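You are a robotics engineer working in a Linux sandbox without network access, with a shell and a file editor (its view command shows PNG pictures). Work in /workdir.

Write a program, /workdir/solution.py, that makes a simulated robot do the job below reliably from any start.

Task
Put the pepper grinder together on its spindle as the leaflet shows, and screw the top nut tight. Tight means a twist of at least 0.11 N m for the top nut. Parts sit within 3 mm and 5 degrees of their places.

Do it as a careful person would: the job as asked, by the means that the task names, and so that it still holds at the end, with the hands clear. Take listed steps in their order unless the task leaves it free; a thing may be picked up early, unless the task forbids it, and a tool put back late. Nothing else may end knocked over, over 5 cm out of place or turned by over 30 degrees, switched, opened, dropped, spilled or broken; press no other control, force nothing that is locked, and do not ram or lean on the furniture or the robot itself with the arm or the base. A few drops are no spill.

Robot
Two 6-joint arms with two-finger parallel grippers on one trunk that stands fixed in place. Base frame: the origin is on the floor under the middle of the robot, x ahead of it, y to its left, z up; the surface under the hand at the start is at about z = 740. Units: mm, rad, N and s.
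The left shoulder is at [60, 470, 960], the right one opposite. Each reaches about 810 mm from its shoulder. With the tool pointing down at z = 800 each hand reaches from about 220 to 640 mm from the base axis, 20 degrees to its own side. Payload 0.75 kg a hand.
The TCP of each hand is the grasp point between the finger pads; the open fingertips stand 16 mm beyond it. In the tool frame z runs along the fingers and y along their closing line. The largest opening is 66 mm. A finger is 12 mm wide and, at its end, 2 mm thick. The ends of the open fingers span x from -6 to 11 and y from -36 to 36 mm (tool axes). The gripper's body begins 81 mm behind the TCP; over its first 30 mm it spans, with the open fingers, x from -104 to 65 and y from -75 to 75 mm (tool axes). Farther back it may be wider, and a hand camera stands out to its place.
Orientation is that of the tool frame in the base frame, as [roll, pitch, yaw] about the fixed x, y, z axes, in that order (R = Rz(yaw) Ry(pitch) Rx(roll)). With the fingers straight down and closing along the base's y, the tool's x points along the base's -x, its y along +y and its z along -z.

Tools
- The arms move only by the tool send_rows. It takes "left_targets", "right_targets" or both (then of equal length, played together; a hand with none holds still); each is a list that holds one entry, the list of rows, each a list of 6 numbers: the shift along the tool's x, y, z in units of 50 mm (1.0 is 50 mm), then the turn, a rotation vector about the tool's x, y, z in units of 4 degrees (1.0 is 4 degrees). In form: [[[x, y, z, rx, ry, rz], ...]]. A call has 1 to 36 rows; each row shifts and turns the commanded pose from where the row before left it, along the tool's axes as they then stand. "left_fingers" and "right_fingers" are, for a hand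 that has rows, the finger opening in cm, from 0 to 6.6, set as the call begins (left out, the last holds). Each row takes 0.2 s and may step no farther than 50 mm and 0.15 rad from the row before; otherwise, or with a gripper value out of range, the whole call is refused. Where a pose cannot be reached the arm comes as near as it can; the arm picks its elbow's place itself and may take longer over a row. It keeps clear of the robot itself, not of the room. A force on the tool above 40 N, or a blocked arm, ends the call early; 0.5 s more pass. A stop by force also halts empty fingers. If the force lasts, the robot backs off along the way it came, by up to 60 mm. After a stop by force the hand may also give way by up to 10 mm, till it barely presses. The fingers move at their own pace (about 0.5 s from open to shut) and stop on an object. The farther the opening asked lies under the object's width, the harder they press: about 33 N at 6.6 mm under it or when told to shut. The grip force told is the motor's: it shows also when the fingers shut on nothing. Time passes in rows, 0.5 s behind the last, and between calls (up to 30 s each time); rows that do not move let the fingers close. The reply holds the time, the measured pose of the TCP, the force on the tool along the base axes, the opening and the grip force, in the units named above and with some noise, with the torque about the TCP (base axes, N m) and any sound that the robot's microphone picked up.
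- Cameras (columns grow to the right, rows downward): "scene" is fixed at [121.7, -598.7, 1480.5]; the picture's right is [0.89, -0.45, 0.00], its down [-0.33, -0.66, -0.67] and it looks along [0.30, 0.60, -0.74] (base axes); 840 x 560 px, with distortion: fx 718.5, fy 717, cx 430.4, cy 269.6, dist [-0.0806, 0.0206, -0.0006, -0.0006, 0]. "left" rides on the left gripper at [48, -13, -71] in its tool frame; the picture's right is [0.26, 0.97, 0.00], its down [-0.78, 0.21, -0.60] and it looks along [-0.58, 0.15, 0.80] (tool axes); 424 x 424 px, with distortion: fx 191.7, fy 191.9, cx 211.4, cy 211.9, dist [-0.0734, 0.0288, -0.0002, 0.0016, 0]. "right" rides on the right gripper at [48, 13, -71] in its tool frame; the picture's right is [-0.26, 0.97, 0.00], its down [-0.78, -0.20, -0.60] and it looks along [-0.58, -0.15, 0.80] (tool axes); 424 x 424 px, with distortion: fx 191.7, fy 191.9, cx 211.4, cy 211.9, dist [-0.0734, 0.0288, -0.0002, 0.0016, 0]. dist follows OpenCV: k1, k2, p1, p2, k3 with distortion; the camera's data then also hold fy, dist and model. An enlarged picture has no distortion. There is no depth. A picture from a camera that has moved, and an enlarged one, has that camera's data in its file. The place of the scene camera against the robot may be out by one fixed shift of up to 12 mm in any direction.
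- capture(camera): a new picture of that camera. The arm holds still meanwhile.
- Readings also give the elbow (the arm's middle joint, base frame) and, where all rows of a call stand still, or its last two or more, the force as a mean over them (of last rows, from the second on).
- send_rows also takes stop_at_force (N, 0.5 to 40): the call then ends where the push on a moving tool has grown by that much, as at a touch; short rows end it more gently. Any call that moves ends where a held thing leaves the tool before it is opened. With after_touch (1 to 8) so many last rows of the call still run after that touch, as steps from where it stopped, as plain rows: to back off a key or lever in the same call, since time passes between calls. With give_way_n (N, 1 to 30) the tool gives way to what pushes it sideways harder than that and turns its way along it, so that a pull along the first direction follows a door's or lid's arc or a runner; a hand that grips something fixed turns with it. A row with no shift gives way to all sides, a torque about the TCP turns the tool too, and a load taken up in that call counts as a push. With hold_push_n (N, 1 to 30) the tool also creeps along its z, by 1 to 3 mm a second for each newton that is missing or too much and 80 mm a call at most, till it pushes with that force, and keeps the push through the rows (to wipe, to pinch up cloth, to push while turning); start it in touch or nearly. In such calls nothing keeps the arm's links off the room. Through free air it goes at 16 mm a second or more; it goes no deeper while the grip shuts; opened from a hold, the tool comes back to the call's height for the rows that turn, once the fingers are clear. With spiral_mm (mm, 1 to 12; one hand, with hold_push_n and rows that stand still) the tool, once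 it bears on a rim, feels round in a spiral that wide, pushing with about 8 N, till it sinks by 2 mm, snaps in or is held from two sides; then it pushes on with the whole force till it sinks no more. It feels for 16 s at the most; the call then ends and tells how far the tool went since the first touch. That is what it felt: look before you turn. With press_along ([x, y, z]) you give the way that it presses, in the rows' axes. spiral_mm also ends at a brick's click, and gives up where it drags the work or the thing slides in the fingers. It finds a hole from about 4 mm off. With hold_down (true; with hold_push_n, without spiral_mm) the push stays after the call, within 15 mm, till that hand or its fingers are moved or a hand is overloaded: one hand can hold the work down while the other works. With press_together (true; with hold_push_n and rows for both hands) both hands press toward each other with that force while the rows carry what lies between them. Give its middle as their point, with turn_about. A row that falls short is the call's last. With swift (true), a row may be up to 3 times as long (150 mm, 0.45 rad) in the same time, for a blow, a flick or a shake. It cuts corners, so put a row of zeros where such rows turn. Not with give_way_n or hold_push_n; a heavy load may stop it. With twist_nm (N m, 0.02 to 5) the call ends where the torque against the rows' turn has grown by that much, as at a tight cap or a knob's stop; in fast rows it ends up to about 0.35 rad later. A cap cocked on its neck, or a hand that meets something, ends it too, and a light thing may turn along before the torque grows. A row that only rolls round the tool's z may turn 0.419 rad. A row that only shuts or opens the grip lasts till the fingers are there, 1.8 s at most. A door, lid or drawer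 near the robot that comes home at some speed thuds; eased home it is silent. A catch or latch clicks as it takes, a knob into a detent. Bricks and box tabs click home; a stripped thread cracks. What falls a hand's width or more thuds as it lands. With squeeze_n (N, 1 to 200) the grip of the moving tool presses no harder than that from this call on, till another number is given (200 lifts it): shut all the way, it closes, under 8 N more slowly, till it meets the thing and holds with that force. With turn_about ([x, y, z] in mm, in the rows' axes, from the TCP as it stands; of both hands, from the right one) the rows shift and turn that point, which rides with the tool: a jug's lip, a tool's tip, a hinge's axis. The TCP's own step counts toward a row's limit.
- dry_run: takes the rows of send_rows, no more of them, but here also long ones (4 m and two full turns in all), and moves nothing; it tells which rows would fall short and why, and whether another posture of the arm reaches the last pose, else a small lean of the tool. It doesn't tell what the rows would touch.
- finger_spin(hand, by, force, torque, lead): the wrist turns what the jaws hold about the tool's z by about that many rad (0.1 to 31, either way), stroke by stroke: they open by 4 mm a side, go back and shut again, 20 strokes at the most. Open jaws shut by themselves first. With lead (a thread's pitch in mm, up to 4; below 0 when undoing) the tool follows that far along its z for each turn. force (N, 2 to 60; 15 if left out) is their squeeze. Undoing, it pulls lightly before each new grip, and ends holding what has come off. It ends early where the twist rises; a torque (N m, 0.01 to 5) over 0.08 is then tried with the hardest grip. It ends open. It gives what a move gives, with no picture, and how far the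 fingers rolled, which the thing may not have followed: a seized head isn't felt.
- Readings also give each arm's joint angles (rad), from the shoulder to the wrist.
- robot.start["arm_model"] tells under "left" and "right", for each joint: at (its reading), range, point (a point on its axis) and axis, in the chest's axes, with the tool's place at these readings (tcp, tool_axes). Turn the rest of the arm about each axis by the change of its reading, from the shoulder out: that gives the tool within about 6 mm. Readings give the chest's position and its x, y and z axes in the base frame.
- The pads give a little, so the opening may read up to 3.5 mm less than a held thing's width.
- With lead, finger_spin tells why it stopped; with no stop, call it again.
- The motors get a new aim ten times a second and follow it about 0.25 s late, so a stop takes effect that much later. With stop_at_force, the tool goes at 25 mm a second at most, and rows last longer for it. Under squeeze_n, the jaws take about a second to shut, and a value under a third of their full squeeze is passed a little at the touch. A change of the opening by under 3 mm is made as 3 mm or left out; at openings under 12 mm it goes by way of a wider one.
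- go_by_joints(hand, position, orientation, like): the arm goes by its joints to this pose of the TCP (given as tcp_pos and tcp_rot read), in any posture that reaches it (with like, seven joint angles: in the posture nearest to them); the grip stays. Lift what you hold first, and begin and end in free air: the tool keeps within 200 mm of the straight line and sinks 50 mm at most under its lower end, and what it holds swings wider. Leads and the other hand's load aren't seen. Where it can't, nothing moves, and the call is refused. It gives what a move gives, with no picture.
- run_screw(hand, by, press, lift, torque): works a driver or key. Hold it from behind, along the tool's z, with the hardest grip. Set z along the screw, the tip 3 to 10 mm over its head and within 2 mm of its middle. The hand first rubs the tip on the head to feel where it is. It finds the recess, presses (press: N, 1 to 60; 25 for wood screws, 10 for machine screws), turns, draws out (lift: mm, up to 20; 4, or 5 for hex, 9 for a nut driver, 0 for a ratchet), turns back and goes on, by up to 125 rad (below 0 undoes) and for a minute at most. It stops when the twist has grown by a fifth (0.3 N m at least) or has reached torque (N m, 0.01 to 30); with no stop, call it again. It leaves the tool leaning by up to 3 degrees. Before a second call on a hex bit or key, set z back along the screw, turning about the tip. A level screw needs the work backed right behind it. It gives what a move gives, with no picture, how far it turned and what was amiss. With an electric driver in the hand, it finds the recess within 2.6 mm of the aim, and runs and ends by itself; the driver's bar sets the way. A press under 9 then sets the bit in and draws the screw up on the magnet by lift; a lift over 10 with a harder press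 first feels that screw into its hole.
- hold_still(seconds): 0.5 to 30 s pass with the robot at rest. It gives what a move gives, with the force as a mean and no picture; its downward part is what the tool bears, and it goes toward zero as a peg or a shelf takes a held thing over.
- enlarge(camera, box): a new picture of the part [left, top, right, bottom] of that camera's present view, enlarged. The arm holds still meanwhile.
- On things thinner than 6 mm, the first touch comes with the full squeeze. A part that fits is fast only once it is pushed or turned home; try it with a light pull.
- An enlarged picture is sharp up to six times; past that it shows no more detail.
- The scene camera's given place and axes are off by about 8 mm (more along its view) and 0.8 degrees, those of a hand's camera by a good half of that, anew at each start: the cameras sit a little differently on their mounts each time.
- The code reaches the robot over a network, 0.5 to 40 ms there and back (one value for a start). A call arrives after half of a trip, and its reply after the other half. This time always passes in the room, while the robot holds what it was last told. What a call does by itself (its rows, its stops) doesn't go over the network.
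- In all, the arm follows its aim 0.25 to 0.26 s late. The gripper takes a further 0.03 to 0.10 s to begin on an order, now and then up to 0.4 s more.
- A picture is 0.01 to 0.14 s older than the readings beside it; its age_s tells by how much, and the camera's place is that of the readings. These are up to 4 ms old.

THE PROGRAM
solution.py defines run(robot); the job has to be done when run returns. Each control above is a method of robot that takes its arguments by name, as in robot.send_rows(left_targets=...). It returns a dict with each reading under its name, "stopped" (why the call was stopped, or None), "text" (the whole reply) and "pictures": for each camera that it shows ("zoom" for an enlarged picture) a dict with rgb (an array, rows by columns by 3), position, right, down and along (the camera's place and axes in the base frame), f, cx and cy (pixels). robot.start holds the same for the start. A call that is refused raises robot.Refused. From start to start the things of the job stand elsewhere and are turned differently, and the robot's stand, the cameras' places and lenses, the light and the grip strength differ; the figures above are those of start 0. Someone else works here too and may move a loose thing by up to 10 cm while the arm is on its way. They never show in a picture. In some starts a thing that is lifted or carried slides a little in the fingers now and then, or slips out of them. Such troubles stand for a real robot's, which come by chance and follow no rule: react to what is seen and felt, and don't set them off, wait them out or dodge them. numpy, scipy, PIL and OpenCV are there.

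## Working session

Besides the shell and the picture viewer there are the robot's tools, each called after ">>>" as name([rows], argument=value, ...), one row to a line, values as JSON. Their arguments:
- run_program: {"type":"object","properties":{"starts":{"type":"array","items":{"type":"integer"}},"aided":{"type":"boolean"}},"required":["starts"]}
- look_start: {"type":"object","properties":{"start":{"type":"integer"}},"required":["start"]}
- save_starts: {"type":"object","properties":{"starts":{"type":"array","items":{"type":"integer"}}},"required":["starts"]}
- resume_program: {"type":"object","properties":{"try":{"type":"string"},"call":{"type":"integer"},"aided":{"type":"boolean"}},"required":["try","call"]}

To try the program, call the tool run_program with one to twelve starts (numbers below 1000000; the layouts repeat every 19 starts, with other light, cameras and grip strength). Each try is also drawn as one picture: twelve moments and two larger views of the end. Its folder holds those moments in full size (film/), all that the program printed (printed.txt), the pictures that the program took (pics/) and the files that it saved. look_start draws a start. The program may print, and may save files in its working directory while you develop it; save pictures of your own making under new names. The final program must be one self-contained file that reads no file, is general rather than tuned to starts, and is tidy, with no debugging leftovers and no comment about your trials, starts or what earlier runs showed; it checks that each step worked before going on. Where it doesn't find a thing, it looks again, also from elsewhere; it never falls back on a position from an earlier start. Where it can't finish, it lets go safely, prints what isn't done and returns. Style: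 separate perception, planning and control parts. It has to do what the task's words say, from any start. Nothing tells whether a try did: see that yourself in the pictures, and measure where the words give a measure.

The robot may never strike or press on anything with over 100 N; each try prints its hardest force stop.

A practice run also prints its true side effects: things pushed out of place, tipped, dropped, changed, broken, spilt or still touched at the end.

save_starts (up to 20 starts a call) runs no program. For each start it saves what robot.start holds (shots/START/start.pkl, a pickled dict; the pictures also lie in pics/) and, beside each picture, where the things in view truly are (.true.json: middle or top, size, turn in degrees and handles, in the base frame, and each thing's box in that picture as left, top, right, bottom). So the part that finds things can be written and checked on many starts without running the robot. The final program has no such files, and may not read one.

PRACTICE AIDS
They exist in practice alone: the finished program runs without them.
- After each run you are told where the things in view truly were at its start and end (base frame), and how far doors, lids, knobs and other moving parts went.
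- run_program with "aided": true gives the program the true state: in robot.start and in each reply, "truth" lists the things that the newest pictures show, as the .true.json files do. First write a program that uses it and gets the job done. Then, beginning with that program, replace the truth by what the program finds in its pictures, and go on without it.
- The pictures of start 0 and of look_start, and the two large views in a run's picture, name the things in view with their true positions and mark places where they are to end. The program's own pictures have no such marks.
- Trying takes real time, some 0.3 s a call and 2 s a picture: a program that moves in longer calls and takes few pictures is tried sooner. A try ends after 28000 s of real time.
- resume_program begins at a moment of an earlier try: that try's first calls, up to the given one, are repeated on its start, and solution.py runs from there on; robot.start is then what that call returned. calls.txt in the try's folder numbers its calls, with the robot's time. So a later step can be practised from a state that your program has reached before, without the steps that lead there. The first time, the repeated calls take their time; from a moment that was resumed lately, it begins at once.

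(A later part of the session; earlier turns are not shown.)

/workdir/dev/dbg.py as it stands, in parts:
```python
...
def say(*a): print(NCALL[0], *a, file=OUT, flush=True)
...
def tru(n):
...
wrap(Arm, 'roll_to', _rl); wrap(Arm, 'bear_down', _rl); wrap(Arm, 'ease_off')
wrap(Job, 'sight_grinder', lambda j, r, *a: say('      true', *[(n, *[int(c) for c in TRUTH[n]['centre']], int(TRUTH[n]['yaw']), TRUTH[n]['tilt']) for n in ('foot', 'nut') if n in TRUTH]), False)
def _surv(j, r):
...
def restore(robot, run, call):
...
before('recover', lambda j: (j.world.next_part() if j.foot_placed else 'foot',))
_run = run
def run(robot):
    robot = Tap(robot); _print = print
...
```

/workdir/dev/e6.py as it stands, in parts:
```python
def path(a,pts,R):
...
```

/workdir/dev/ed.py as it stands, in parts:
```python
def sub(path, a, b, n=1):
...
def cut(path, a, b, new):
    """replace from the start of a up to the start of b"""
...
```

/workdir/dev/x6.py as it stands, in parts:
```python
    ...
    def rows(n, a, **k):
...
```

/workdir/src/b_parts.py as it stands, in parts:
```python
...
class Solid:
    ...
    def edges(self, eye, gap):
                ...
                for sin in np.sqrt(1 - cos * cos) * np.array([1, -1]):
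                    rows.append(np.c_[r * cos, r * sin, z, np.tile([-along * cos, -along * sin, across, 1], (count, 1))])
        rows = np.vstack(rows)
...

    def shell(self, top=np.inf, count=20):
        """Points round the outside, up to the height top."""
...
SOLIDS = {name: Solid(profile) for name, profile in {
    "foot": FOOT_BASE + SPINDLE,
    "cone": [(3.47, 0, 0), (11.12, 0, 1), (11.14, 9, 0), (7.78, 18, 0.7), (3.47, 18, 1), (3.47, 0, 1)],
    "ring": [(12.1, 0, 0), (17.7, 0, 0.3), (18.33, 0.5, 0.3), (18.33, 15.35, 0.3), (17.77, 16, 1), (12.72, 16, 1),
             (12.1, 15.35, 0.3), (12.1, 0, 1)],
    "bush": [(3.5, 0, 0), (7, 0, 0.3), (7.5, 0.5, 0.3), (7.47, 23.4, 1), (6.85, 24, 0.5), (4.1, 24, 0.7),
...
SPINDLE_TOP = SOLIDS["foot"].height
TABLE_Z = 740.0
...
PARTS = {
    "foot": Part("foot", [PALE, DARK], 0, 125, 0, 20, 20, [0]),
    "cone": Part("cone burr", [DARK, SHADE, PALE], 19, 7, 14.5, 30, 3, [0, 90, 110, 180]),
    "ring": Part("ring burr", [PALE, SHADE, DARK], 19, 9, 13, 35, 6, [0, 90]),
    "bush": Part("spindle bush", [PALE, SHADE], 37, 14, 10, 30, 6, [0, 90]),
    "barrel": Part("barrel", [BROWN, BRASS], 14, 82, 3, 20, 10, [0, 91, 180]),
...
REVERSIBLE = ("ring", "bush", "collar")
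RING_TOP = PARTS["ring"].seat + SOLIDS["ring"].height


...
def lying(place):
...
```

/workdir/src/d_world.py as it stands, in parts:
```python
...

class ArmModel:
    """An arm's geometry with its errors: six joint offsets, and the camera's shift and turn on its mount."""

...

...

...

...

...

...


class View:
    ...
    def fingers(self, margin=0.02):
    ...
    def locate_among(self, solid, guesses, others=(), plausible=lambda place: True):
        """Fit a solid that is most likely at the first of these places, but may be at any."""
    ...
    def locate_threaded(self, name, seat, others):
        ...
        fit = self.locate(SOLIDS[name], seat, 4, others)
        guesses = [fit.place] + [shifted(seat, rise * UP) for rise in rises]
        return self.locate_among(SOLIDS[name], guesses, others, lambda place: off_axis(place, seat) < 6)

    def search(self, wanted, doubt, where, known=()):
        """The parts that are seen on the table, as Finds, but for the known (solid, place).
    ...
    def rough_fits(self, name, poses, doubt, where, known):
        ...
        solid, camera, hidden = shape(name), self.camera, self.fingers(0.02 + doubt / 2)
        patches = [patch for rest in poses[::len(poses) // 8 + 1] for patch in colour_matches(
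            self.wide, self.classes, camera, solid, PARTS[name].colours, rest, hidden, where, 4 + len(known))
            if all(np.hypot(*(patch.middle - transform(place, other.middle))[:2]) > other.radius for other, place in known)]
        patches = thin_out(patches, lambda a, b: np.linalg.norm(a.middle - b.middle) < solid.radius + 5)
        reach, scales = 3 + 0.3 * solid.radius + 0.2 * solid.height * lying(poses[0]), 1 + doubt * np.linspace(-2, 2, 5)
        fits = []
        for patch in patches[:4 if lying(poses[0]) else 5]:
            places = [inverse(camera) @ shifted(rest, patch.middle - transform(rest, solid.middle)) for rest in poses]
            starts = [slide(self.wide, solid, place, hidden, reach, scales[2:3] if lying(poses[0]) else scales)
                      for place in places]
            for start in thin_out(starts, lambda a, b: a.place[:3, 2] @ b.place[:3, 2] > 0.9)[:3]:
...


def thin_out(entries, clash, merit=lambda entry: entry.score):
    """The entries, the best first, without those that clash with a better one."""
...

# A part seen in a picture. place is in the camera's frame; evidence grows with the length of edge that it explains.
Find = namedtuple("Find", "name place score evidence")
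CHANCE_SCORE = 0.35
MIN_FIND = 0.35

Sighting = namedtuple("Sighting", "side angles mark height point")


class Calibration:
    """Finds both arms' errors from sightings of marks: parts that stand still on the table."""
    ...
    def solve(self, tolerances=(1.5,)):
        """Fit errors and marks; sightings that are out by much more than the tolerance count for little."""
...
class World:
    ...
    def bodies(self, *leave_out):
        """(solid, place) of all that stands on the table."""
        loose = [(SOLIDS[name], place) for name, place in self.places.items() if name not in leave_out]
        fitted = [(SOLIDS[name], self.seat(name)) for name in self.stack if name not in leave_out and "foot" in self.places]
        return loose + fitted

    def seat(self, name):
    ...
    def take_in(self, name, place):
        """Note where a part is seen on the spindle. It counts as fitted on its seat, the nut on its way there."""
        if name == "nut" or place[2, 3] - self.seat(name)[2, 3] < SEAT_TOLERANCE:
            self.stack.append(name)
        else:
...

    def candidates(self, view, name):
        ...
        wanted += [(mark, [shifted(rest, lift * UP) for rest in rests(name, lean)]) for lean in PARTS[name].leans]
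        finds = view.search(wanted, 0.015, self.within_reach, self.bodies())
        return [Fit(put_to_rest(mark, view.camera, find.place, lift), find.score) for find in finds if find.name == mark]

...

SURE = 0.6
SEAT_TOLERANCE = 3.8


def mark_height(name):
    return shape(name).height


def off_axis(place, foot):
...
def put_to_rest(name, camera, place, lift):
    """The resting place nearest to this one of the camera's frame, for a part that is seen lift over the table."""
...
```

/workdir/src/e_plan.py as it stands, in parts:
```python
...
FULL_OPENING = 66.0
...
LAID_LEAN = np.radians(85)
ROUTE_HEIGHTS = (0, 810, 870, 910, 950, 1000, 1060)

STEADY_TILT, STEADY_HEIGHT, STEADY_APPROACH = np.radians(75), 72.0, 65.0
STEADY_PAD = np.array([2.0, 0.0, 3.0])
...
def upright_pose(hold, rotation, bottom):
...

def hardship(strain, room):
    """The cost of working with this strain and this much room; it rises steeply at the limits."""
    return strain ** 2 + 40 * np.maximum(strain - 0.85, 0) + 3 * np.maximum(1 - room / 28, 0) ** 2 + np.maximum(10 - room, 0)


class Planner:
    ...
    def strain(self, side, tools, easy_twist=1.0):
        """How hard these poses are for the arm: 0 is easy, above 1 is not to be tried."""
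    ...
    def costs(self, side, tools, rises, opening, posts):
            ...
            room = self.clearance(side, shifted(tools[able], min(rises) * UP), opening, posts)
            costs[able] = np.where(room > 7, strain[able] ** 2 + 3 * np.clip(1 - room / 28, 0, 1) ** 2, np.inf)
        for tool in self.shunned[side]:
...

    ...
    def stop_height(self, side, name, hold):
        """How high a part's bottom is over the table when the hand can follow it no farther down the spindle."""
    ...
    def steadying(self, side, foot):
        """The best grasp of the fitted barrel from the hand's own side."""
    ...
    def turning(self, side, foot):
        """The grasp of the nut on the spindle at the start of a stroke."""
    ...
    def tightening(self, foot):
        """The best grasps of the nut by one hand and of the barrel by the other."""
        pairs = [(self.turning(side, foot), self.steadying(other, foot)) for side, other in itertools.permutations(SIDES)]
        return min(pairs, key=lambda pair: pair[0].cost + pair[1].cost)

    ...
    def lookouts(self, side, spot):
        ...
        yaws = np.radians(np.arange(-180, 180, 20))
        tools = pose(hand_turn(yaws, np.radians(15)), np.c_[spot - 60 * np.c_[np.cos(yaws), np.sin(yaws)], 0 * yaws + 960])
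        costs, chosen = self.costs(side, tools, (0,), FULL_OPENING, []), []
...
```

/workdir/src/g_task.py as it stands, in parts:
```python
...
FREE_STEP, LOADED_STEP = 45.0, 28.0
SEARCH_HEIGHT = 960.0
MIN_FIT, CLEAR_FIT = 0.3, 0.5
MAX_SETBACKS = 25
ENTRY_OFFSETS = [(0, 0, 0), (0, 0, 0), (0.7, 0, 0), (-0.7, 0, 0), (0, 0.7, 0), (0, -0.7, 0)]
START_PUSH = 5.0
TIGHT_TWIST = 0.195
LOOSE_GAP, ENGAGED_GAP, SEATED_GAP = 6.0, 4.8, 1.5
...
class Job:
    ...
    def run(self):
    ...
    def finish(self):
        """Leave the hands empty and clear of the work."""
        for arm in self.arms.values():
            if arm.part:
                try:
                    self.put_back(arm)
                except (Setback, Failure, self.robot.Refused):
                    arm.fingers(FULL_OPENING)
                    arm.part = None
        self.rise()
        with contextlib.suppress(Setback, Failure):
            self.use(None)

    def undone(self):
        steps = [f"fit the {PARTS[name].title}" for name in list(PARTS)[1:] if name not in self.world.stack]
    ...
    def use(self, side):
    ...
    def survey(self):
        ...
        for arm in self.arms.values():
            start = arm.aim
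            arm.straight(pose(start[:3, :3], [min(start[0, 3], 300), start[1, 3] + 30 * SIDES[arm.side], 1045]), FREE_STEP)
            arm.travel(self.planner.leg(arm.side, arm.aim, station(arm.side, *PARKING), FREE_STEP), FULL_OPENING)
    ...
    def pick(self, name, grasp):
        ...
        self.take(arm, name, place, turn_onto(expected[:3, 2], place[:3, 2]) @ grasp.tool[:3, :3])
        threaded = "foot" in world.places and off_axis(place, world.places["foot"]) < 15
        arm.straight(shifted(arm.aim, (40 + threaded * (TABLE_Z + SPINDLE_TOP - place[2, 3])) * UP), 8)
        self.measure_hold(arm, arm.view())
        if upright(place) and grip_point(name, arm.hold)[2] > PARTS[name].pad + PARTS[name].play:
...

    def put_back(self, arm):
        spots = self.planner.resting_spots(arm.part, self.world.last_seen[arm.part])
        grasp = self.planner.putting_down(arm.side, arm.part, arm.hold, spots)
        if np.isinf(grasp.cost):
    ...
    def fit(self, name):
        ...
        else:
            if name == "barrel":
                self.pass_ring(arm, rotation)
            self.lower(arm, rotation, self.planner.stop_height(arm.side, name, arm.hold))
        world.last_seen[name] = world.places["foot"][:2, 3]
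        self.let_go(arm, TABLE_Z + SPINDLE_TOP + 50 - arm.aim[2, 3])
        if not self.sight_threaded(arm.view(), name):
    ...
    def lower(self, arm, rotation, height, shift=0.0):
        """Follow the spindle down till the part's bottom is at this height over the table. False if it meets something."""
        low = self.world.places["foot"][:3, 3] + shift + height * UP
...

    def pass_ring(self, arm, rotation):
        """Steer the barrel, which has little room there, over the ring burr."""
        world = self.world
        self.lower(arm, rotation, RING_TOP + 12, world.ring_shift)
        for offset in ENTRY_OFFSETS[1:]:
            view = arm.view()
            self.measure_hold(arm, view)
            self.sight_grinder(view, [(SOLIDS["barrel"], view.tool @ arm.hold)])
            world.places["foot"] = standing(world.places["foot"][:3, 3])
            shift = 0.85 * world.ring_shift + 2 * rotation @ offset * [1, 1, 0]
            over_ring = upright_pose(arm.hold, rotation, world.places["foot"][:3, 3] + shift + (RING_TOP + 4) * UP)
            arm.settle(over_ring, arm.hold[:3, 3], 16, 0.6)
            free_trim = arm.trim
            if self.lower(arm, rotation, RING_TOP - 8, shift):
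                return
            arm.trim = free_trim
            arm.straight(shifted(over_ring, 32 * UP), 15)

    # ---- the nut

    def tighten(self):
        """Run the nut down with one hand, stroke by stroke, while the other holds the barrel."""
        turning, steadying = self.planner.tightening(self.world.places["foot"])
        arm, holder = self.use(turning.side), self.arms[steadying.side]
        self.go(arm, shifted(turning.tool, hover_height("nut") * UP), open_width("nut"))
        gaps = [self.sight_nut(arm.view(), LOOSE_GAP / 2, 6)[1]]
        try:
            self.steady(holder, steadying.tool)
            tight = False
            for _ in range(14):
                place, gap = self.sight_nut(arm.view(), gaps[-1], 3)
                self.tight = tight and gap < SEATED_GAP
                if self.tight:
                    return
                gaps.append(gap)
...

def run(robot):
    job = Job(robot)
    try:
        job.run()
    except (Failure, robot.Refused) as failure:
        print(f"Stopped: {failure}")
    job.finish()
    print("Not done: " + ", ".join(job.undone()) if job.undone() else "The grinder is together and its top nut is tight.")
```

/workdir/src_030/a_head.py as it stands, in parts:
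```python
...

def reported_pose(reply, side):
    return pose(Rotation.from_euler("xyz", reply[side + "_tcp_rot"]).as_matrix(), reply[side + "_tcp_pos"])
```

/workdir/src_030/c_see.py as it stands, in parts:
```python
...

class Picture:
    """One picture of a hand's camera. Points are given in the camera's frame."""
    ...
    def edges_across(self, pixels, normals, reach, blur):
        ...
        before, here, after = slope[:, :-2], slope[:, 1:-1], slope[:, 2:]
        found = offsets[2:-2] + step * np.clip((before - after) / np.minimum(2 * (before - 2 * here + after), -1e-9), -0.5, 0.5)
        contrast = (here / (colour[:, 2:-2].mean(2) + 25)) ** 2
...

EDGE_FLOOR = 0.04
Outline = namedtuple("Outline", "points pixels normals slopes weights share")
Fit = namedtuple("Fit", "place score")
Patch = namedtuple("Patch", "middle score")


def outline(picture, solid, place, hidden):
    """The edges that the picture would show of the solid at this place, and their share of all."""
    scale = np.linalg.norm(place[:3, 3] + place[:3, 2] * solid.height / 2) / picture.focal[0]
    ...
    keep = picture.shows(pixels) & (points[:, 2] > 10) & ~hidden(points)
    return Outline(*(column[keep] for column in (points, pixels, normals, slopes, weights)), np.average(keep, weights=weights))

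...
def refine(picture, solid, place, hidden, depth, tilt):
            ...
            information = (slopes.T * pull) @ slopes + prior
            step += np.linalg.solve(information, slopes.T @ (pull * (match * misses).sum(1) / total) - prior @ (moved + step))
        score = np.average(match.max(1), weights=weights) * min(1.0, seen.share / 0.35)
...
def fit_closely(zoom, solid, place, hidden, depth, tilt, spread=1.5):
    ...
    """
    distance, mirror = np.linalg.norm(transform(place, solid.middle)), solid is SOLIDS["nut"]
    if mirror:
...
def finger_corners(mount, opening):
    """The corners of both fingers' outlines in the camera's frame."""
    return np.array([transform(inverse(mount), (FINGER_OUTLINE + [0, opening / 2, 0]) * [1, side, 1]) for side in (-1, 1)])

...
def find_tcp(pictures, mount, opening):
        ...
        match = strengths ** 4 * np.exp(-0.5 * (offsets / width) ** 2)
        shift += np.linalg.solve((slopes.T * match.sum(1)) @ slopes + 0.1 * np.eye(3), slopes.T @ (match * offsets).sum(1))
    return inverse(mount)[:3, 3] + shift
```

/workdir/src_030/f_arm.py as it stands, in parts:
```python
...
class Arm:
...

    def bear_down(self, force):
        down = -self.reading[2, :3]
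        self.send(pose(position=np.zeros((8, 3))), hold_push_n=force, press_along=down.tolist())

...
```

```bash
cd /workdir; cat dev/ed.py; python3 - <<'E'
import sys; sys.path.insert(0,'dev')
from ed import sub, cut
sub('src/g_task.py', '''        else:
            if name == "barrel":
                self.pass_ring(arm, rotation)
            self.lower(arm, rotation, self.planner.stop_height(arm.side, name, arm.hold))
''', '''        elif name == "barrel":
            self.pass_ring(arm, rotation)
        else:
            self.lower(arm, rotation, self.planner.stop_height(arm.side, name, arm.hold))
''')
s=open('src/g_task.py').read()
a=s.index('    def pass_ring(self'); b=s.index('    # ---- the nut')
s=s[:a]+'''    def pass_ring(self, arm, rotation):
        """Steer the barrel, which has little room there, over the ring burr, and feel for the way if it lands on it."""
        world = self.world
        for _ in range(3):
            self.lower(arm, rotation, RING_TOP + 14, world.ring_shift)
            view = arm.view()
            self.measure_hold(arm, view)
            self.sight_grinder(view, [(SOLIDS["barrel"], view.tool @ arm.hold)], reach=18)
            world.places["foot"] = standing(world.places["foot"][:3, 3])
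            shift = 0.85 * world.ring_shift
            over_ring = upright_pose(arm.hold, rotation, world.places["foot"][:3, 3] + shift + (RING_TOP + 4) * UP)
            arm.settle(over_ring, arm.hold[:3, 3], 16, 0.6)
            if self.lower(arm, rotation, RING_TOP - 8, shift):
                self.lower(arm, rotation, self.planner.stop_height(arm.side, "barrel", arm.hold))
                return
            arm.bear_down(FEELING_PUSH, spiral_mm=4)
            arm.ease_off()
            self.measure_hold(arm, arm.view())
            if arm.bottom[2] < TABLE_Z + RING_TOP - 7:
                return
            self.lift(arm, RING_TOP + 25)
        self.lift(arm, SPINDLE_TOP + 15)
        raise Setback("the barrel did not go over the ring burr")

    def lift(self, arm, height):
        """Draw the held part up the spindle till its bottom is at this height over the table."""
        for _ in range(12):
            left = TABLE_Z + height - arm.bottom[2]
            if left < 3:
                break
            arm.straight(shifted(arm.aim, min(left, 20) * UP), 6)
            arm.correct(0.6)

'''+s[b:]
s=s.replace("START_PUSH = 5.0\n","START_PUSH = FEELING_PUSH = 5.0\n")
open('src/g_task.py','w').write(s)
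sub('src/f_arm.py','''    def bear_down(self, force):
        down = -self.reading[2, :3]
        self.send(pose(position=np.zeros((8, 3))), hold_push_n=force, press_along=down.tolist())''','''    def bear_down(self, force, **options):
        down = -self.reading[2, :3]
        self.send(pose(position=np.zeros((8, 3))), hold_push_n=force, press_along=down.tolist(), **options)''')
sub('src/d_world.py','''        guesses = [fit.place] + [shifted(seat, rise * UP) for rise in rises]
        return self.locate_among(SOLIDS[name], guesses, others, lambda place: off_axis(place, seat) < 6)''','''        guesses, play = [fit.place] + [shifted(seat, rise * UP) for rise in rises], 6
        if name == "barrel":
            guesses, play = guesses + perches(seat), 15
        return self.locate_among(SOLIDS[name], guesses, others, lambda place: off_axis(place, seat) < play)''')
sub('src/d_world.py','''def mark_height(name):''','''def perches(seat):
    """The places in which the barrel may hang askew on the ring burr or the bush."""
    places = []
    for heading, lean, out, top in itertools.product(np.arange(8) * np.pi / 4, (0.05, 0.12, 0.2), (-4, 3, 10), (35, 61)):
        way = np.array([np.cos(heading), np.sin(heading), 0])
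        rise = top - PARTS["barrel"].seat - 20 * lean
        places.append(pose(turn(lean * np.cross(UP, way)), seat[:3, 3] + out * way + rise * UP))
    return places


def mark_height(name):''')
s=open('dev/dbg.py').read()
s=s.replace("lambda j, r, *a: say('      true'","lambda j, r, *a, **k: say('      true'")
open('dev/dbg.py','w').write(s)
E
cat > dev/x_spiral.py <<'E'


def experiment(robot):
    j, what = restore(robot, '030_start8', 352)
    for a in j.arms.values(): a.read(robot._r.start)
    Job.survey = lambda j: None
    N = [0]
    sr = Job.sight_ring
    def sight_ring(j, v, l):
        j.world.ring_shift = np.zeros(3); sr(j, v, l)
        an = N[0] * 2.4
        j.world.ring_shift = j.world.ring_shift + 3.2 * np.array([np.cos(an), np.sin(an), 0])
    Job.sight_ring = sight_ring
    step = Job.next_step
    def again(j):
        if 'barrel' in j.world.stack:
            N[0] += 1; say('PRINT trial', N[0], 'done', tru('foot'), tru('barrel'), tru('ring'))
            if N[0] == 7: raise Failure('over')
            j.world.stack.remove('barrel'); j.world.places['barrel'] = j.world.seat('barrel')
        step(j)
    Job.next_step = again
    try: j.run()
    except Failure as e: print(e)
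E
dev/mk.sh dev/dbg.py dev/x_spiral.py
```

```text
def sub(path, a, b, n=1):
    path='/workdir/'+path
    s=open(path).read(); assert s.count(a)==n,(path,a[:60],s.count(a))
    open(path,'w').write(s.replace(a,b))
def cut(path, a, b, new):
    """replace from the start of a up to the start of b"""
    path='/workdir/'+path
    s=open(path).read(); i=s.index(a); j=s.index(b,i+1) if b else len(s)
    open(path,'w').write(s[:i]+new+s[j:])
2243 solution.py
```

>>> resume_program(try="030_start8", call=352, aided=true)

```text
start 8: the program ran to its end; ended at 890 s after 506 calls; force stops 0; side effects: none; picture: runs/037_start8/film.png
truly, at the start (base frame, mm): pepper grinder foot middle [479.0, -49.0, 823.0], turned -157.0 degrees; cone burr middle [585.0, 183.0, 749.0], turned -98.0 degrees; ring burr middle [395.0, -37.0, 748.0], turned -1.0 degrees; spindle bush middle [360.0, 209.0, 752.0], turned 137.0 degrees; pepper grinder barrel middle [490.0, 92.0, 787.0], turned -8.0 degrees; spindle guide middle [581.0, 28.0, 747.0], turned -109.0 degrees; pepper grinder head middle [490.0, 226.0, 756.0], turned 40.0 degrees; brass collar middle [486.0, -237.0, 744.0], turned 26.0 degrees; top nut middle [454.0, -126.0, 750.0], turned -88.0 degrees; leaflet middle [716.0, 360.0, 873.0], turned 90.0 degrees; leaflet middle [724.0, -65.0, 873.0], turned -90.0 degrees
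truly, at the end (base frame, mm): pepper grinder foot middle [354.0, -144.0, 823.0], turned -146.0 degrees; ring burr middle [354.0, -144.0, 767.0], turned 33.0 degrees; spindle bush middle [354.0, -144.0, 789.0], turned 38.0 degrees; pepper grinder barrel middle [354.0, -144.0, 801.0], turned 38.0 degrees; spindle guide middle [581.0, 28.0, 747.0], turned -109.0 degrees; pepper grinder head middle [490.0, 226.0, 756.0], turned 40.0 degrees; brass collar middle [486.0, -237.0, 744.0], turned 26.0 degrees; top nut middle [454.0, -126.0, 750.0], turned -88.0 degrees; leaflet middle [724.0, -65.0, 873.0], turned -90.0 degrees
Setback: the barrel slipped out of the fingers
Setback: the barrel is not seen on the spindle
Setback: the barrel has slid down in the fingers
over
```

```bash
cd /workdir; grep -E "PRINT|STOPPED|SHORT|CAND|FOUND|RIGHTING|SETDOWN|RINGSHIFT|PICKED|SEAT|CPU|heard|ENTER|LOWER|STROKE|BEAR|Trace" runs/037_start8/out.txt | cut -c1-250
```

```text
362 PICKED barrel left tilt 35 yaw -80 grip at [ 1.09 -0.    2.7 ] axis [-0.57  0.01 -0.82] ([486.0, 95.0, 808.0], 2)
371   RINGSHIFT [-0.74 -0.42 -0.  ]
380   ENTER barrel True
389   LOWER barrel True 0.5
401   LOWER barrel False 7.2
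402    STOPPED send_rows stopped in row 8 (left hand): it sank and bears again, or is held from two sides; the commanded pose is now the measured one
402     BEAR (5.0,) {'spiral_mm': 4} q5 -0.15 [ 377.3  -116.94  839.74] F [0.6, -2.8, 0.5] T [0.27, 0.05, 0.0] op 49.3 31.6
410 SEAT barrel 0.74 [-3.82  2.73  0.1 ] ([376.0, -116.0, 801.0], 0) ([376.0, -116.0, 823.0], 0)
410 PRINT trial 1 done ([376.0, -116.0, 823.0], 0) ([376.0, -116.0, 801.0], 0) ([376.0, -116.0, 767.0], 0)
419    STOPPED send_rows stopped in row 23 (right hand): the held thing left the tool; the commanded pose is now the measured one
419     heard: thud
420 PRINT Setback: the barrel slipped out of the fingers
424   CAND barrel ([384.0, -121.0, 821.0], 6)
426 SEAT barrel 0.82 [-0.53 -4.63 21.41] ([384.0, -121.0, 821.0], 6) ([372.0, -121.0, 823.0], 0)
426 FOUND barrel [   0.1     0.      1.    376.28 -119.11  775.41] ([384.0, -121.0, 821.0], 6)
438 PICKED barrel right tilt 20 yaw 60 grip at [2.28 0.03 3.64] axis [-0.35 -0.02 -0.94] ([385.0, -125.0, 975.0], 3)
442   RINGSHIFT [-1.29 -0.6  -0.  ]
447   RINGSHIFT [-1.25 -0.65 -0.  ]
458   ENTER barrel True
466   LOWER barrel True -0.7
475   LOWER barrel True 0.8
476   LOWER barrel True -0.6
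480 SEAT barrel 0.73 [0.6  0.6  1.22] ([373.0, -120.0, 801.0], 0) ([372.0, -121.0, 823.0], 0)
480 PRINT trial 2 done ([372.0, -121.0, 823.0], 0) ([373.0, -120.0, 801.0], 0) ([371.0, -121.0, 767.0], 0)
489 PICKED barrel right tilt 20 yaw 20 grip at [1.66 0.12 2.68] axis [-0.28 -0.01 -0.96] ([373.0, -121.0, 974.0], 2)
493   RINGSHIFT [-0.88  0.09 -0.  ]
498   RINGSHIFT [-0.94  0.14 -0.  ]
510   ENTER barrel True
518   LOWER barrel True -0.2
523   LOWER barrel False 6.8
524    STOPPED send_rows stopped in row 8 (right hand): it sank and bears again, or is held from two sides; the commanded pose is now the measured one
524     BEAR (5.0,) {'spiral_mm': 4} q5 -0.07 [ 372.21 -114.09  842.67] F [-2.4, -2.2, -1.2] T [0.2, -0.38, 0.06] op 49.6 28.1
533 SEAT barrel 0.33 [0.21 3.53 0.46] ([374.0, -115.0, 804.0], 7) ([371.0, -123.0, 823.0], 0)
534 PRINT Setback: the barrel is not seen on the spindle
537   CAND barrel ([374.0, -115.0, 804.0], 7)
539 SEAT barrel 0.35 [1.43 5.95 0.75] ([374.0, -115.0, 804.0], 7) ([371.0, -123.0, 823.0], 0)
543   CAND barrel ([374.0, -115.0, 804.0], 7)
544 SEAT barrel 0.59 [0.21 3.42 3.88] ([374.0, -115.0, 804.0], 7) ([371.0, -123.0, 823.0], 0)
545 FOUND barrel [   0.01    0.12    0.99  368.88 -118.68  757.88] ([374.0, -115.0, 804.0], 7)
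562 PRINT Setback: the barrel has slid down in the fingers
562 SETDOWN barrel right tilt 19 yaw 20 at [428. -36. 841.] lean 0
585 PICKED barrel right tilt 20 yaw 40 grip at [2.09 0.2  2.11] axis [-0.33  0.01 -0.95] ([430.0, -43.0, 808.0], 1)
589   RINGSHIFT [-0.81  0.76 -0.  ]
594   RINGSHIFT [-0.85  0.72 -0.  ]
609   ENTER barrel True
617   LOWER barrel True -0.2
623   LOWER barrel False 7.9
624    STOPPED send_rows stopped in row 8 (right hand): it sank and bears again, or is held from two sides; the commanded pose is now the measured one
624     BEAR (5.0,) {'spiral_mm': 4} q5 -0.89 [ 361.88 -116.76  843.57] F [-2.9, -2.6, -1.8] T [0.08, -0.37, -0.06] op 49.3 32.0
631 SEAT barrel 0.32 [-5.04 -0.73 -1.81] ([366.0, -121.0, 801.0], 0) ([367.0, -122.0, 823.0], 0)
632 SEAT barrel 0.76 [-0.1  -0.38 -0.15] ([366.0, -121.0, 801.0], 0) ([367.0, -122.0, 823.0], 0)
632 PRINT trial 3 done ([367.0, -122.0, 823.0], 0) ([366.0, -121.0, 801.0], 0) ([366.0, -121.0, 767.0], 0)
646 PICKED barrel right tilt 20 yaw 20 grip at [2.15 0.08 4.04] axis [-0.34 -0.01 -0.94] ([367.0, -124.0, 977.0], 2)
650   RINGSHIFT [-0.86  0.78 -0.  ]
655   RINGSHIFT [-0.9  0.8 -0. ]
670   ENTER barrel True
678   LOWER barrel True -0.4
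687   LOWER barrel False 7.5
688    STOPPED send_rows stopped in row 8 (right hand): it sank and bears again, or is held from two sides; the commanded pose is now the measured one
688     BEAR (5.0,) {'spiral_mm': 4} q5 -0.90 [ 364.08 -125.73  845.52] F [0.6, -0.7, 1.3] T [0.08, 0.22, -0.05] op 49.3 32.0
695 SEAT barrel 0.76 [ 0.41 -5.28  1.74] ([363.0, -132.0, 801.0], 0) ([363.0, -132.0, 823.0], 0)
695 PRINT trial 4 done ([363.0, -132.0, 823.0], 0) ([363.0, -132.0, 801.0], 0) ([364.0, -133.0, 767.0], 0)
704 PICKED barrel right tilt 20 yaw 80 grip at [0.99 0.15 2.98] axis [-0.32 -0.   -0.95] ([363.0, -135.0, 978.0], 1)
708   RINGSHIFT [ 0.09 -0.26 -0.  ]
713   RINGSHIFT [ 0.08 -0.26 -0.  ]
725   ENTER barrel True
733   LOWER barrel True -0.0
744   LOWER barrel True 0.1
745   LOWER barrel False 3.6
749 SEAT barrel 0.74 [0.34 0.97 1.36] ([359.0, -135.0, 801.0], 0) ([358.0, -136.0, 823.0], 0)
749 PRINT trial 5 done ([358.0, -136.0, 823.0], 0) ([359.0, -135.0, 801.0], 0) ([358.0, -137.0, 767.0], 0)
760 PICKED barrel right tilt 20 yaw 10 grip at [1.73 0.07 2.15] axis [-0.33 -0.01 -0.94] ([356.0, -138.0, 978.0], 1)
764   RINGSHIFT [-0.92 -0.47 -0.  ]
769   RINGSHIFT [-1.01 -0.52 -0.  ]
781   ENTER barrel True
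789   LOWER barrel True 0.9
795   LOWER barrel False 8.6
796    STOPPED send_rows stopped in row 8 (right hand): it sank and bears again, or is held from two sides; the commanded pose is now the measured one
796     BEAR (5.0,) {'spiral_mm': 4} q5 -0.76 [ 352.68 -125.63  840.41] F [-2.5, -1.9, -1.3] T [0.16, -0.34, -0.02] op 49.6 28.6
803 SEAT barrel 0.73 [0.45 1.03 1.5 ] ([356.0, -139.0, 801.0], 0) ([356.0, -140.0, 823.0], 0)
803 PRINT trial 6 done ([356.0, -140.0, 823.0], 0) ([356.0, -139.0, 801.0], 0) ([355.0, -140.0, 767.0], 0)
812 PICKED barrel right tilt 20 yaw 10 grip at [1.25 0.17 4.41] axis [-0.31 -0.   -0.95] ([357.0, -141.0, 977.0], 1)
816   RINGSHIFT [-0.61 -0.81 -0.  ]
821   RINGSHIFT [-0.64 -0.81 -0.  ]
834   ENTER barrel True
842   LOWER barrel True -0.1
849   LOWER barrel False 7.5
850    STOPPED send_rows stopped in row 8 (right hand): it sank and bears again, or is held from two sides; the commanded pose is now the measured one
850     BEAR (5.0,) {'spiral_mm': 4} q5 -0.91 [ 351.51 -139.61  841.66] F [0.1, -1.1, 2.0] T [0.09, 0.19, 0.01] op 49.9 30.4
858 SEAT barrel 0.73 [-0.54  0.48  1.59] ([354.0, -144.0, 801.0], 0) ([354.0, -144.0, 823.0], 0)
858 PRINT trial 7 done ([354.0, -144.0, 823.0], 0) ([354.0, -144.0, 801.0], 0) ([354.0, -144.0, 767.0], 0)
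858 PRINT over
858 CPU 61.213959752 MB 208
```

```bash
cd /workdir; cp -r src src_037; cat src/*.py > /tmp/all.py; awk 'length>120{print FILENAME":"FNR": "length}' src/*.py; python3 - <<'E'
import ast,re,collections
s=open('/tmp/all.py').read(); t=ast.parse(s)
names=collections.Counter(re.findall(r'[A-Za-z_]\w*',s))
for n in ast.walk(t):
    if isinstance(n,(ast.FunctionDef,ast.ClassDef)) and names[n.name]<2: print('unused def',n.name)
    if isinstance(n,ast.Name) and isinstance(n.ctx,ast.Store) and names[n.id]<2: print('unused name',n.id)
    if isinstance(n,ast.Attribute) and isinstance(n.ctx,ast.Store) and names[n.attr]<2: print('unused attr',n.attr)
for f in ast.walk(t):
    if isinstance(f,ast.FunctionDef):
        st={x.id for x in ast.walk(f) if isinstance(x,ast.Name) and isinstance(x.ctx,ast.Store)}|{a.arg for a in f.args.args}
        ld={x.id for x in ast.walk(f) if isinstance(x,ast.Name) and isinstance(x.ctx,ast.Load)}
        u=st-ld-{'_','self'}
        if u: print(f.name,u)
E
grep -n "height / 2" src/*.py
```

```text
src/b_parts.py:57: 121
src/c_see.py:71: 128
src/c_see.py:91: 127
src/c_see.py:138: 126
src/c_see.py:228: 123
src/c_see.py:253: 123
src/d_world.py:152: 124
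src/d_world.py:254: 124
src/d_world.py:338: 121
src/d_world.py:365: 121
src/e_plan.py:134: 125
src/e_plan.py:265: 122
src/e_plan.py:375: 123
src/g_task.py:115: 123
src/g_task.py:399: 123
src/g_task.py:543: 122
src/b_parts.py:17:        self.middle = UP * self.height / 2
src/b_parts.py:27:        nearest = (([0, 0, self.height / 2] - points) * rays).sum(1)
src/b_parts.py:148:    step = 3 / np.hypot(solid.radius, solid.height / 2) if lean % 180 else 2 * np.pi
src/c_see.py:86:    scale = np.linalg.norm(place[:3, 3] + place[:3, 2] * solid.height / 2) / picture.focal[0]
src/c_see.py:197:    heights = solid.z - solid.height / 2
src/d_world.py:81:        middle, old = (transform(each, solid.height / 2 * UP) for each in (place, before))
src/d_world.py:349:            middle = UP * solid.height / 2
src/e_plan.py:107:    return 0.6 * np.arctan2(solid.r[1], solid.height / 2)
src/e_plan.py:344:            overhang = np.sin(lean) * SOLIDS[name].height / 2
```

```bash
cd /workdir; python3 - <<'E'
import sys; sys.path.insert(0,'dev')
from ed import sub, cut
# --- barrel
cut('src/d_world.py','def perches(seat):','def mark_height(name):','''def perches(seat):
    """The places in which the barrel may hang askew: on the foot's step, the ring burr or the bush."""
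    ledges = [(0, PARTS["ring"].seat), (0, RING_TOP), (5, RING_TOP), (10, RING_TOP), (14, BUSH_TOP)]
    places = []
    for heading, lean, (out, top) in itertools.product(np.arange(12) * np.pi / 6, (0.05, 0.12), ledges):
        way, rise = turn(heading * UP)[:, 0], top - PARTS["barrel"].seat - 20 * lean
        places.append(pose(turn(lean * np.cross(UP, way)), seat[:3, 3] + out * way + rise * UP))
    return places


''')
sub('src/d_world.py','guesses + perches(seat), 15','guesses + perches(seat), 18')
sub('src/b_parts.py','RING_TOP = PARTS["ring"].seat + SOLIDS["ring"].height\n','RING_TOP, BUSH_TOP = (PARTS[name].seat + SOLIDS[name].height for name in ("ring", "bush"))\n')
sub('src/d_world.py','''        if name == "nut" or place[2, 3] - self.seat(name)[2, 3] < SEAT_TOLERANCE:
''','''        askew = name == "barrel" and angle_between(place[:3, 2], UP) > SEAT_TILT
        if name == "nut" or (place[2, 3] - self.seat(name)[2, 3] < SEAT_TOLERANCE and not askew):
''')
# --- constants first
sub('src/d_world.py','''SURE = 0.6
SEAT_TOLERANCE = 3.8


''','')
sub('src/d_world.py','''# A part seen in a picture. place is in the camera's frame; evidence grows with the length of edge that it explains.
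Find = namedtuple("Find", "name place score evidence")
CHANCE_SCORE = 0.35
MIN_FIND = 0.35

Sighting = namedtuple("Sighting", "side angles mark height point")


''','')
sub('src/d_world.py','''class ArmModel:''','''# Scores of a fit: enough for a part that is expected there, what any patch may reach, clear, and beyond doubt.
MIN_FIT, CHANCE_FIT, CLEAR_FIT, SURE_FIT = 0.3, 0.35, 0.5, 0.6
SEAT_TOLERANCE, SEAT_TILT = 3.8, 0.06

# A part seen in a picture. place is in the camera's frame; evidence grows with the length of edge that it explains.
Find = namedtuple("Find", "name place score evidence")
Sighting = namedtuple("Sighting", "side angles mark height point")


class ArmModel:''')
sub('src/g_task.py','MIN_FIT, CLEAR_FIT = 0.3, 0.5\n','')
import re
for f in ('d_world','g_task'):
    s=open(f'src/{f}.py').read()
    s=re.sub(r'\bSURE\b','SURE_FIT',s); s=re.sub(r'\b(CHANCE_SCORE|MIN_FIND)\b','CHANCE_FIT',s)
    open(f'src/{f}.py','w').write(s)
sub('src/c_see.py','''EDGE_FLOOR = 0.04
Outline = namedtuple("Outline", "points pixels normals slopes weights share")
Fit = namedtuple("Fit", "place score")
Patch = namedtuple("Patch", "middle score")


''','')
sub('src/c_see.py','class Picture:','''EDGE_FLOOR = 0.04

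Outline = namedtuple("Outline", "points pixels normals slopes weights share")
Fit = namedtuple("Fit", "place score")
Patch = namedtuple("Patch", "middle score")


class Picture:''')
# --- spacing
s=open('src/a_head.py').read()
s=s.replace('''(3, 3))



def reported_pose''','''(3, 3))


def reported_pose''')
open('src/a_head.py','w').write(s)
s=open('src/a_kin.py').read(); print(repr(s[:60]))
print(repr(open('src/a_head.py').read()[-400:]))
sub('src/b_parts.py','(([0, 0, self.height / 2] - points)','((self.middle - points)')
sub('src/c_see.py','np.linalg.norm(place[:3, 3] + place[:3, 2] * solid.height / 2)','np.linalg.norm(transform(place, solid.middle))')
sub('src/d_world.py','transform(each, solid.height / 2 * UP)','transform(each, solid.middle)')
sub('src/d_world.py','''            middle = UP * solid.height / 2
            points = transform(inverse(view.camera) @ place, middle + 0.7 * (solid.shell(count=8) - middle))''','''            points = transform(inverse(view.camera) @ place, 0.3 * solid.middle + 0.7 * solid.shell(count=8))''')
# --- long lines
sub('src/b_parts.py','''                    rows.append(np.c_[r * cos, r * sin, z, np.tile([-along * cos, -along * sin, across, 1], (count, 1))])''','''                    tangent = [-along * cos, -along * sin, across]
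                    rows.append(np.c_[r * cos, r * sin, z, np.tile(tangent, (count, 1)), np.ones(count)])''')
sub('src/c_see.py','''        found = offsets[2:-2] + step * np.clip((before - after) / np.minimum(2 * (before - 2 * here + after), -1e-9), -0.5, 0.5)''','''        bend = np.minimum(before - 2 * here + after, -1e-9)
        found = offsets[2:-2] + step * np.clip((before - after) / (2 * bend), -0.5, 0.5)''')
sub('src/c_see.py','''    return Outline(*(column[keep] for column in (points, pixels, normals, slopes, weights)), np.average(keep, weights=weights))''','''    share = np.average(keep, weights=weights)
    return Outline(points[keep], pixels[keep], normals[keep], slopes[keep], weights[keep], share)''')
sub('src/c_see.py','''            step += np.linalg.solve(information, slopes.T @ (pull * (match * misses).sum(1) / total) - prior @ (moved + step))''','''            drive = slopes.T @ (pull * (match * misses).sum(1) / total) - prior @ (moved + step)
            step += np.linalg.solve(information, drive)''')
sub('src/c_see.py','''    return np.array([transform(inverse(mount), (FINGER_OUTLINE + [0, opening / 2, 0]) * [1, side, 1]) for side in (-1, 1)])''','''    finger = FINGER_OUTLINE + [0, opening / 2, 0]
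    return transform(inverse(mount), np.array([finger * [1, -1, 1], finger]))''')
sub('src/c_see.py','''        shift += np.linalg.solve((slopes.T * match.sum(1)) @ slopes + 0.1 * np.eye(3), slopes.T @ (match * offsets).sum(1))''','''        information = (slopes.T * match.sum(1)) @ slopes + 0.1 * np.eye(3)
        shift += np.linalg.solve(information, slopes.T @ (match * offsets).sum(1))''')
cut('src/d_world.py','''        patches = [patch for rest in poses''','''        patches = thin_out(patches''','''        patches = []
        for rest in poses[::len(poses) // 8 + 1]:
            patches += colour_matches(self.wide, self.classes, camera, solid, PARTS[name].colours, rest, hidden, where,
                                      4 + len(known))
        for other, place in known:
            middle = transform(place, other.middle)
            patches = [patch for patch in patches if np.hypot(*(patch.middle - middle)[:2]) > other.radius]
''')
sub('src/d_world.py','''        reach, scales = 3 + 0.3 * solid.radius + 0.2 * solid.height * lying(poses[0]), 1 + doubt * np.linspace(-2, 2, 5)
''','''        reach = 3 + 0.3 * solid.radius + 0.2 * solid.height * lying(poses[0])
        scales = [1.0] if lying(poses[0]) else 1 + doubt * np.linspace(-2, 2, 5)
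''')
sub('src/d_world.py','''            starts = [slide(self.wide, solid, place, hidden, reach, scales[2:3] if lying(poses[0]) else scales)
                      for place in places]''','''            starts = [slide(self.wide, solid, place, hidden, reach, scales) for place in places]''')
sub('src/d_world.py','''        fitted = [(SOLIDS[name], self.seat(name)) for name in self.stack if name not in leave_out and "foot" in self.places]
        return loose + fitted''','''        fitted = [name for name in self.stack if name not in leave_out and "foot" in self.places]
        return loose + [(SOLIDS[name], self.seat(name)) for name in fitted]''')
sub('src/d_world.py','''        finds = view.search(wanted, 0.015, self.within_reach, self.bodies())
        return [Fit(put_to_rest(mark, view.camera, find.place, lift), find.score) for find in finds if find.name == mark]''','''        finds = [find for find in view.search(wanted, 0.015, self.within_reach, self.bodies()) if find.name == mark]
        return [Fit(put_to_rest(mark, view.camera, find.place, lift), find.score) for find in finds]''')
sub('src/e_plan.py','''    return strain ** 2 + 40 * np.maximum(strain - 0.85, 0) + 3 * np.maximum(1 - room / 28, 0) ** 2 + np.maximum(10 - room, 0)''','''    return effort(strain, room) + 40 * np.maximum(strain - 0.85, 0) + np.maximum(10 - room, 0)''')
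sub('src/e_plan.py','''def hardship(strain, room):
    """The cost of working with this strain and this much room; it rises steeply at the limits."""''','''def effort(strain, room):
    """The cost of working with this strain and this much room."""
    return strain ** 2 + 3 * np.maximum(1 - room / 28, 0) ** 2


def hardship(strain, room):
    """The effort where there is no other way; it rises steeply at the limits instead of ruling a pose out."""''')
sub('src/e_plan.py','''strain[able] ** 2 + 3 * np.clip(1 - room / 28, 0, 1) ** 2, np.inf)''','''effort(strain[able], room), np.inf)''')
sub('src/e_plan.py','''        pairs = [(self.turning(side, foot), self.steadying(other, foot)) for side, other in itertools.permutations(SIDES)]''','''        pairs = [(self.turning(one, foot), self.steadying(other, foot)) for one, other in itertools.permutations(SIDES)]''')
sub('src/e_plan.py','''        tools = pose(hand_turn(yaws, np.radians(15)), np.c_[spot - 60 * np.c_[np.cos(yaws), np.sin(yaws)], 0 * yaws + 960])''','''        positions = [*spot, SEARCH_HEIGHT] - 60 * np.c_[np.cos(yaws), np.sin(yaws), np.zeros_like(yaws)]
        tools = pose(hand_turn(yaws, np.radians(15)), positions)''')
sub('src/g_task.py','SEARCH_HEIGHT = 960.0\n','')
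sub('src/e_plan.py','ROUTE_HEIGHTS = (0, 810, 870, 910, 950, 1000, 1060)\n','ROUTE_HEIGHTS = (0, 810, 870, 910, 950, 1000, 1060)\nSEARCH_HEIGHT = 960.0\n')
sub('src/g_task.py','''            start = arm.aim
            arm.straight(pose(start[:3, :3], [min(start[0, 3], 300), start[1, 3] + 30 * SIDES[arm.side], 1045]), FREE_STEP)''','''            x, y, _ = arm.aim[:3, 3]
            arm.straight(pose(arm.aim[:3, :3], [min(x, 300), y + 30 * SIDES[arm.side], 1045]), FREE_STEP)''')
sub('src/g_task.py','''        """Follow the spindle down till the part's bottom is at this height over the table. False if it meets something."""''','''        """Follow the spindle down till the part's bottom is this high over the table. False if it meets something."""''')
cut('src/g_task.py','def run(robot):',None,'''def run(robot):
    job = Job(robot)
    try:
        job.run()
    except Exception as error:  # whatever has ended the work, the hands still have to let go
        print(f"Stopped: {error!r}")
    job.finish()
    undone = ", ".join(job.undone())
    print(f"Not done: {undone}" if undone else "The grinder is together and its top nut is tight.")
''')
sub('src/g_task.py','''                except (Setback, Failure, self.robot.Refused):
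                    arm.fingers(FULL_OPENING)
                    arm.part = None
        self.rise()
        with contextlib.suppress(Setback, Failure):
            self.use(None)''','''                except (Setback, Failure, self.robot.Refused):
                    arm.fingers(FULL_OPENING)
                    arm.part = None
        with contextlib.suppress(Setback, Failure, self.robot.Refused):
            self.rise()
            self.use(None)''')
s=open('dev/dbg.py').read()
s=s.replace("_run = run\n","""_jr = Job.run
def _jrun(j):
    try: _jr(j)
    except Failure: raise
    except Exception: say(traceback.format_exc()); raise
Job.run = _jrun
_run = run
""")
open('dev/dbg.py','w').write(s)
E
awk 'length>120{print FILENAME":"FNR": "length}' src/*.py; grep -n "SURE\|MIN_FIND\|CHANCE" dev/*.py | head
```

```text
'\nclass Kinematics:\n    """One arm: waist, shoulder, elbow an'
'oward the heading yaw."""\n    yaw, tilt = np.broadcast_arrays(np.asarray(yaw, float), np.asarray(tilt, float))\n    angles = np.stack([np.pi - tilt, yaw], -1)\n    return Rotation.from_euler("yz", angles.reshape(-1, 2)).as_matrix().reshape(yaw.shape + (3, 3))\n\n\ndef reported_pose(reply, side):\n    return pose(Rotation.from_euler("xyz", reply[side + "_tcp_rot"]).as_matrix(), reply[side + "_tcp_pos"])\n'
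dev/t_search.py:2:MIN_FIND=0.2
```

```bash
cd /workdir; python3 - <<'E'
import sys; sys.path.insert(0,'dev')
from ed import sub, cut
s=open('src/a_kin.py').read(); open('src/a_kin.py','w').write('\n'+s)
cut('src/g_task.py','''        for arm in self.arms.values():
            if arm.part:
                try:''','''    def undone(self):''','''        troubles = Setback, Failure, self.robot.Refused
        for arm in self.arms.values():
            if arm.part and arm.part not in self.world.stack:
                with contextlib.suppress(*troubles):
                    self.put_back(arm)
            if arm.part:
                self.let_go(arm, 20)
        with contextlib.suppress(*troubles):
            self.rise()
            self.use(None)

''')
sub('src/g_task.py','''        threaded = "foot" in world.places and off_axis(place, world.places["foot"]) < 15
        arm.straight(shifted(arm.aim, (40 + threaded * (TABLE_Z + SPINDLE_TOP - place[2, 3])) * UP), 8)
''','''        self.lift_off(arm)
        arm.straight(shifted(arm.aim, 40 * UP), 8)
''')
sub('src/g_task.py','''    def put_back(self, arm):
''','''    def put_back(self, arm):
        self.lift_off(arm)
''')
sub('src/g_task.py','''        self.lift(arm, SPINDLE_TOP + 15)
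        raise Setback("the barrel did not''','''        raise Setback("the barrel did not''')
sub('src/g_task.py','''    # ---- the nut
''','''    def lift_off(self, arm):
        """Draw the held part off the spindle, if it is on it."""
        if "foot" in self.world.places and off_axis(arm.tool @ arm.hold, self.world.places["foot"]) < BARREL_PLAY:
            self.lift(arm, SPINDLE_TOP + 10)

    # ---- the nut
''')
sub('src/d_world.py','guesses + perches(seat), 18','guesses + perches(seat), BARREL_PLAY')
sub('src/b_parts.py','''for name in ("ring", "bush"))
''','''for name in ("ring", "bush"))
BARREL_PLAY = 18.0  # how far off the spindle's axis the barrel can be while it is on it
''')
E
dev/mk.sh dev/dbg.py; sed -n 1,60p dev/t_survey.py
```

```text
2246 solution.py
"""replay surveys offline with the present code"""
import sys; sys.path.insert(0,'/workdir/dev')
from replay import *
for run in sys.argv[1:]:
    D,M,V,T=views(run,'survey'); w=World(D['start']); looks=[]
    for v in V:
        v.model=w.calibration.models[v.side]; looks.append((v,v.search([(n,rests(n,0)) for n in PARTS],0.06,within_work_area)))
    w.survey(looks)
    d={n:p[:2,3]-T[n][:2] for n,p in w.places.items() if n in T}; m=np.median(list(d.values()),0)
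    cnt={n:sum(s.mark==k for s in w.calibration.sightings) for n,k in w.marks.items()}
    print(run,'missing',w.missing(),'offset',m,'worst %.1f'%max(np.linalg.norm(x-m) for x in d.values()),{n:cnt.get(n) for n in PARTS},'wall %.0f'%w.wall,flush=True)
```

```bash
cd /workdir; timeout 500 python3 dev/t_survey.py 030_start8 030_start13 2>&1 | tail
```

```text
030_start8 missing [] offset [-2.44  3.22] worst 2.0 {'foot': 13, 'cone': 8, 'ring': 10, 'bush': 7, 'barrel': 13, 'guide': 11, 'head': 10, 'collar': 10, 'nut': 12} wall 627
030_start13 missing [] offset [ 2.31 -1.01] worst 0.7 {'foot': 6, 'cone': 11, 'ring': 11, 'bush': 8, 'barrel': 7, 'guide': 14, 'head': 13, 'collar': 9, 'nut': 11} wall 580
```

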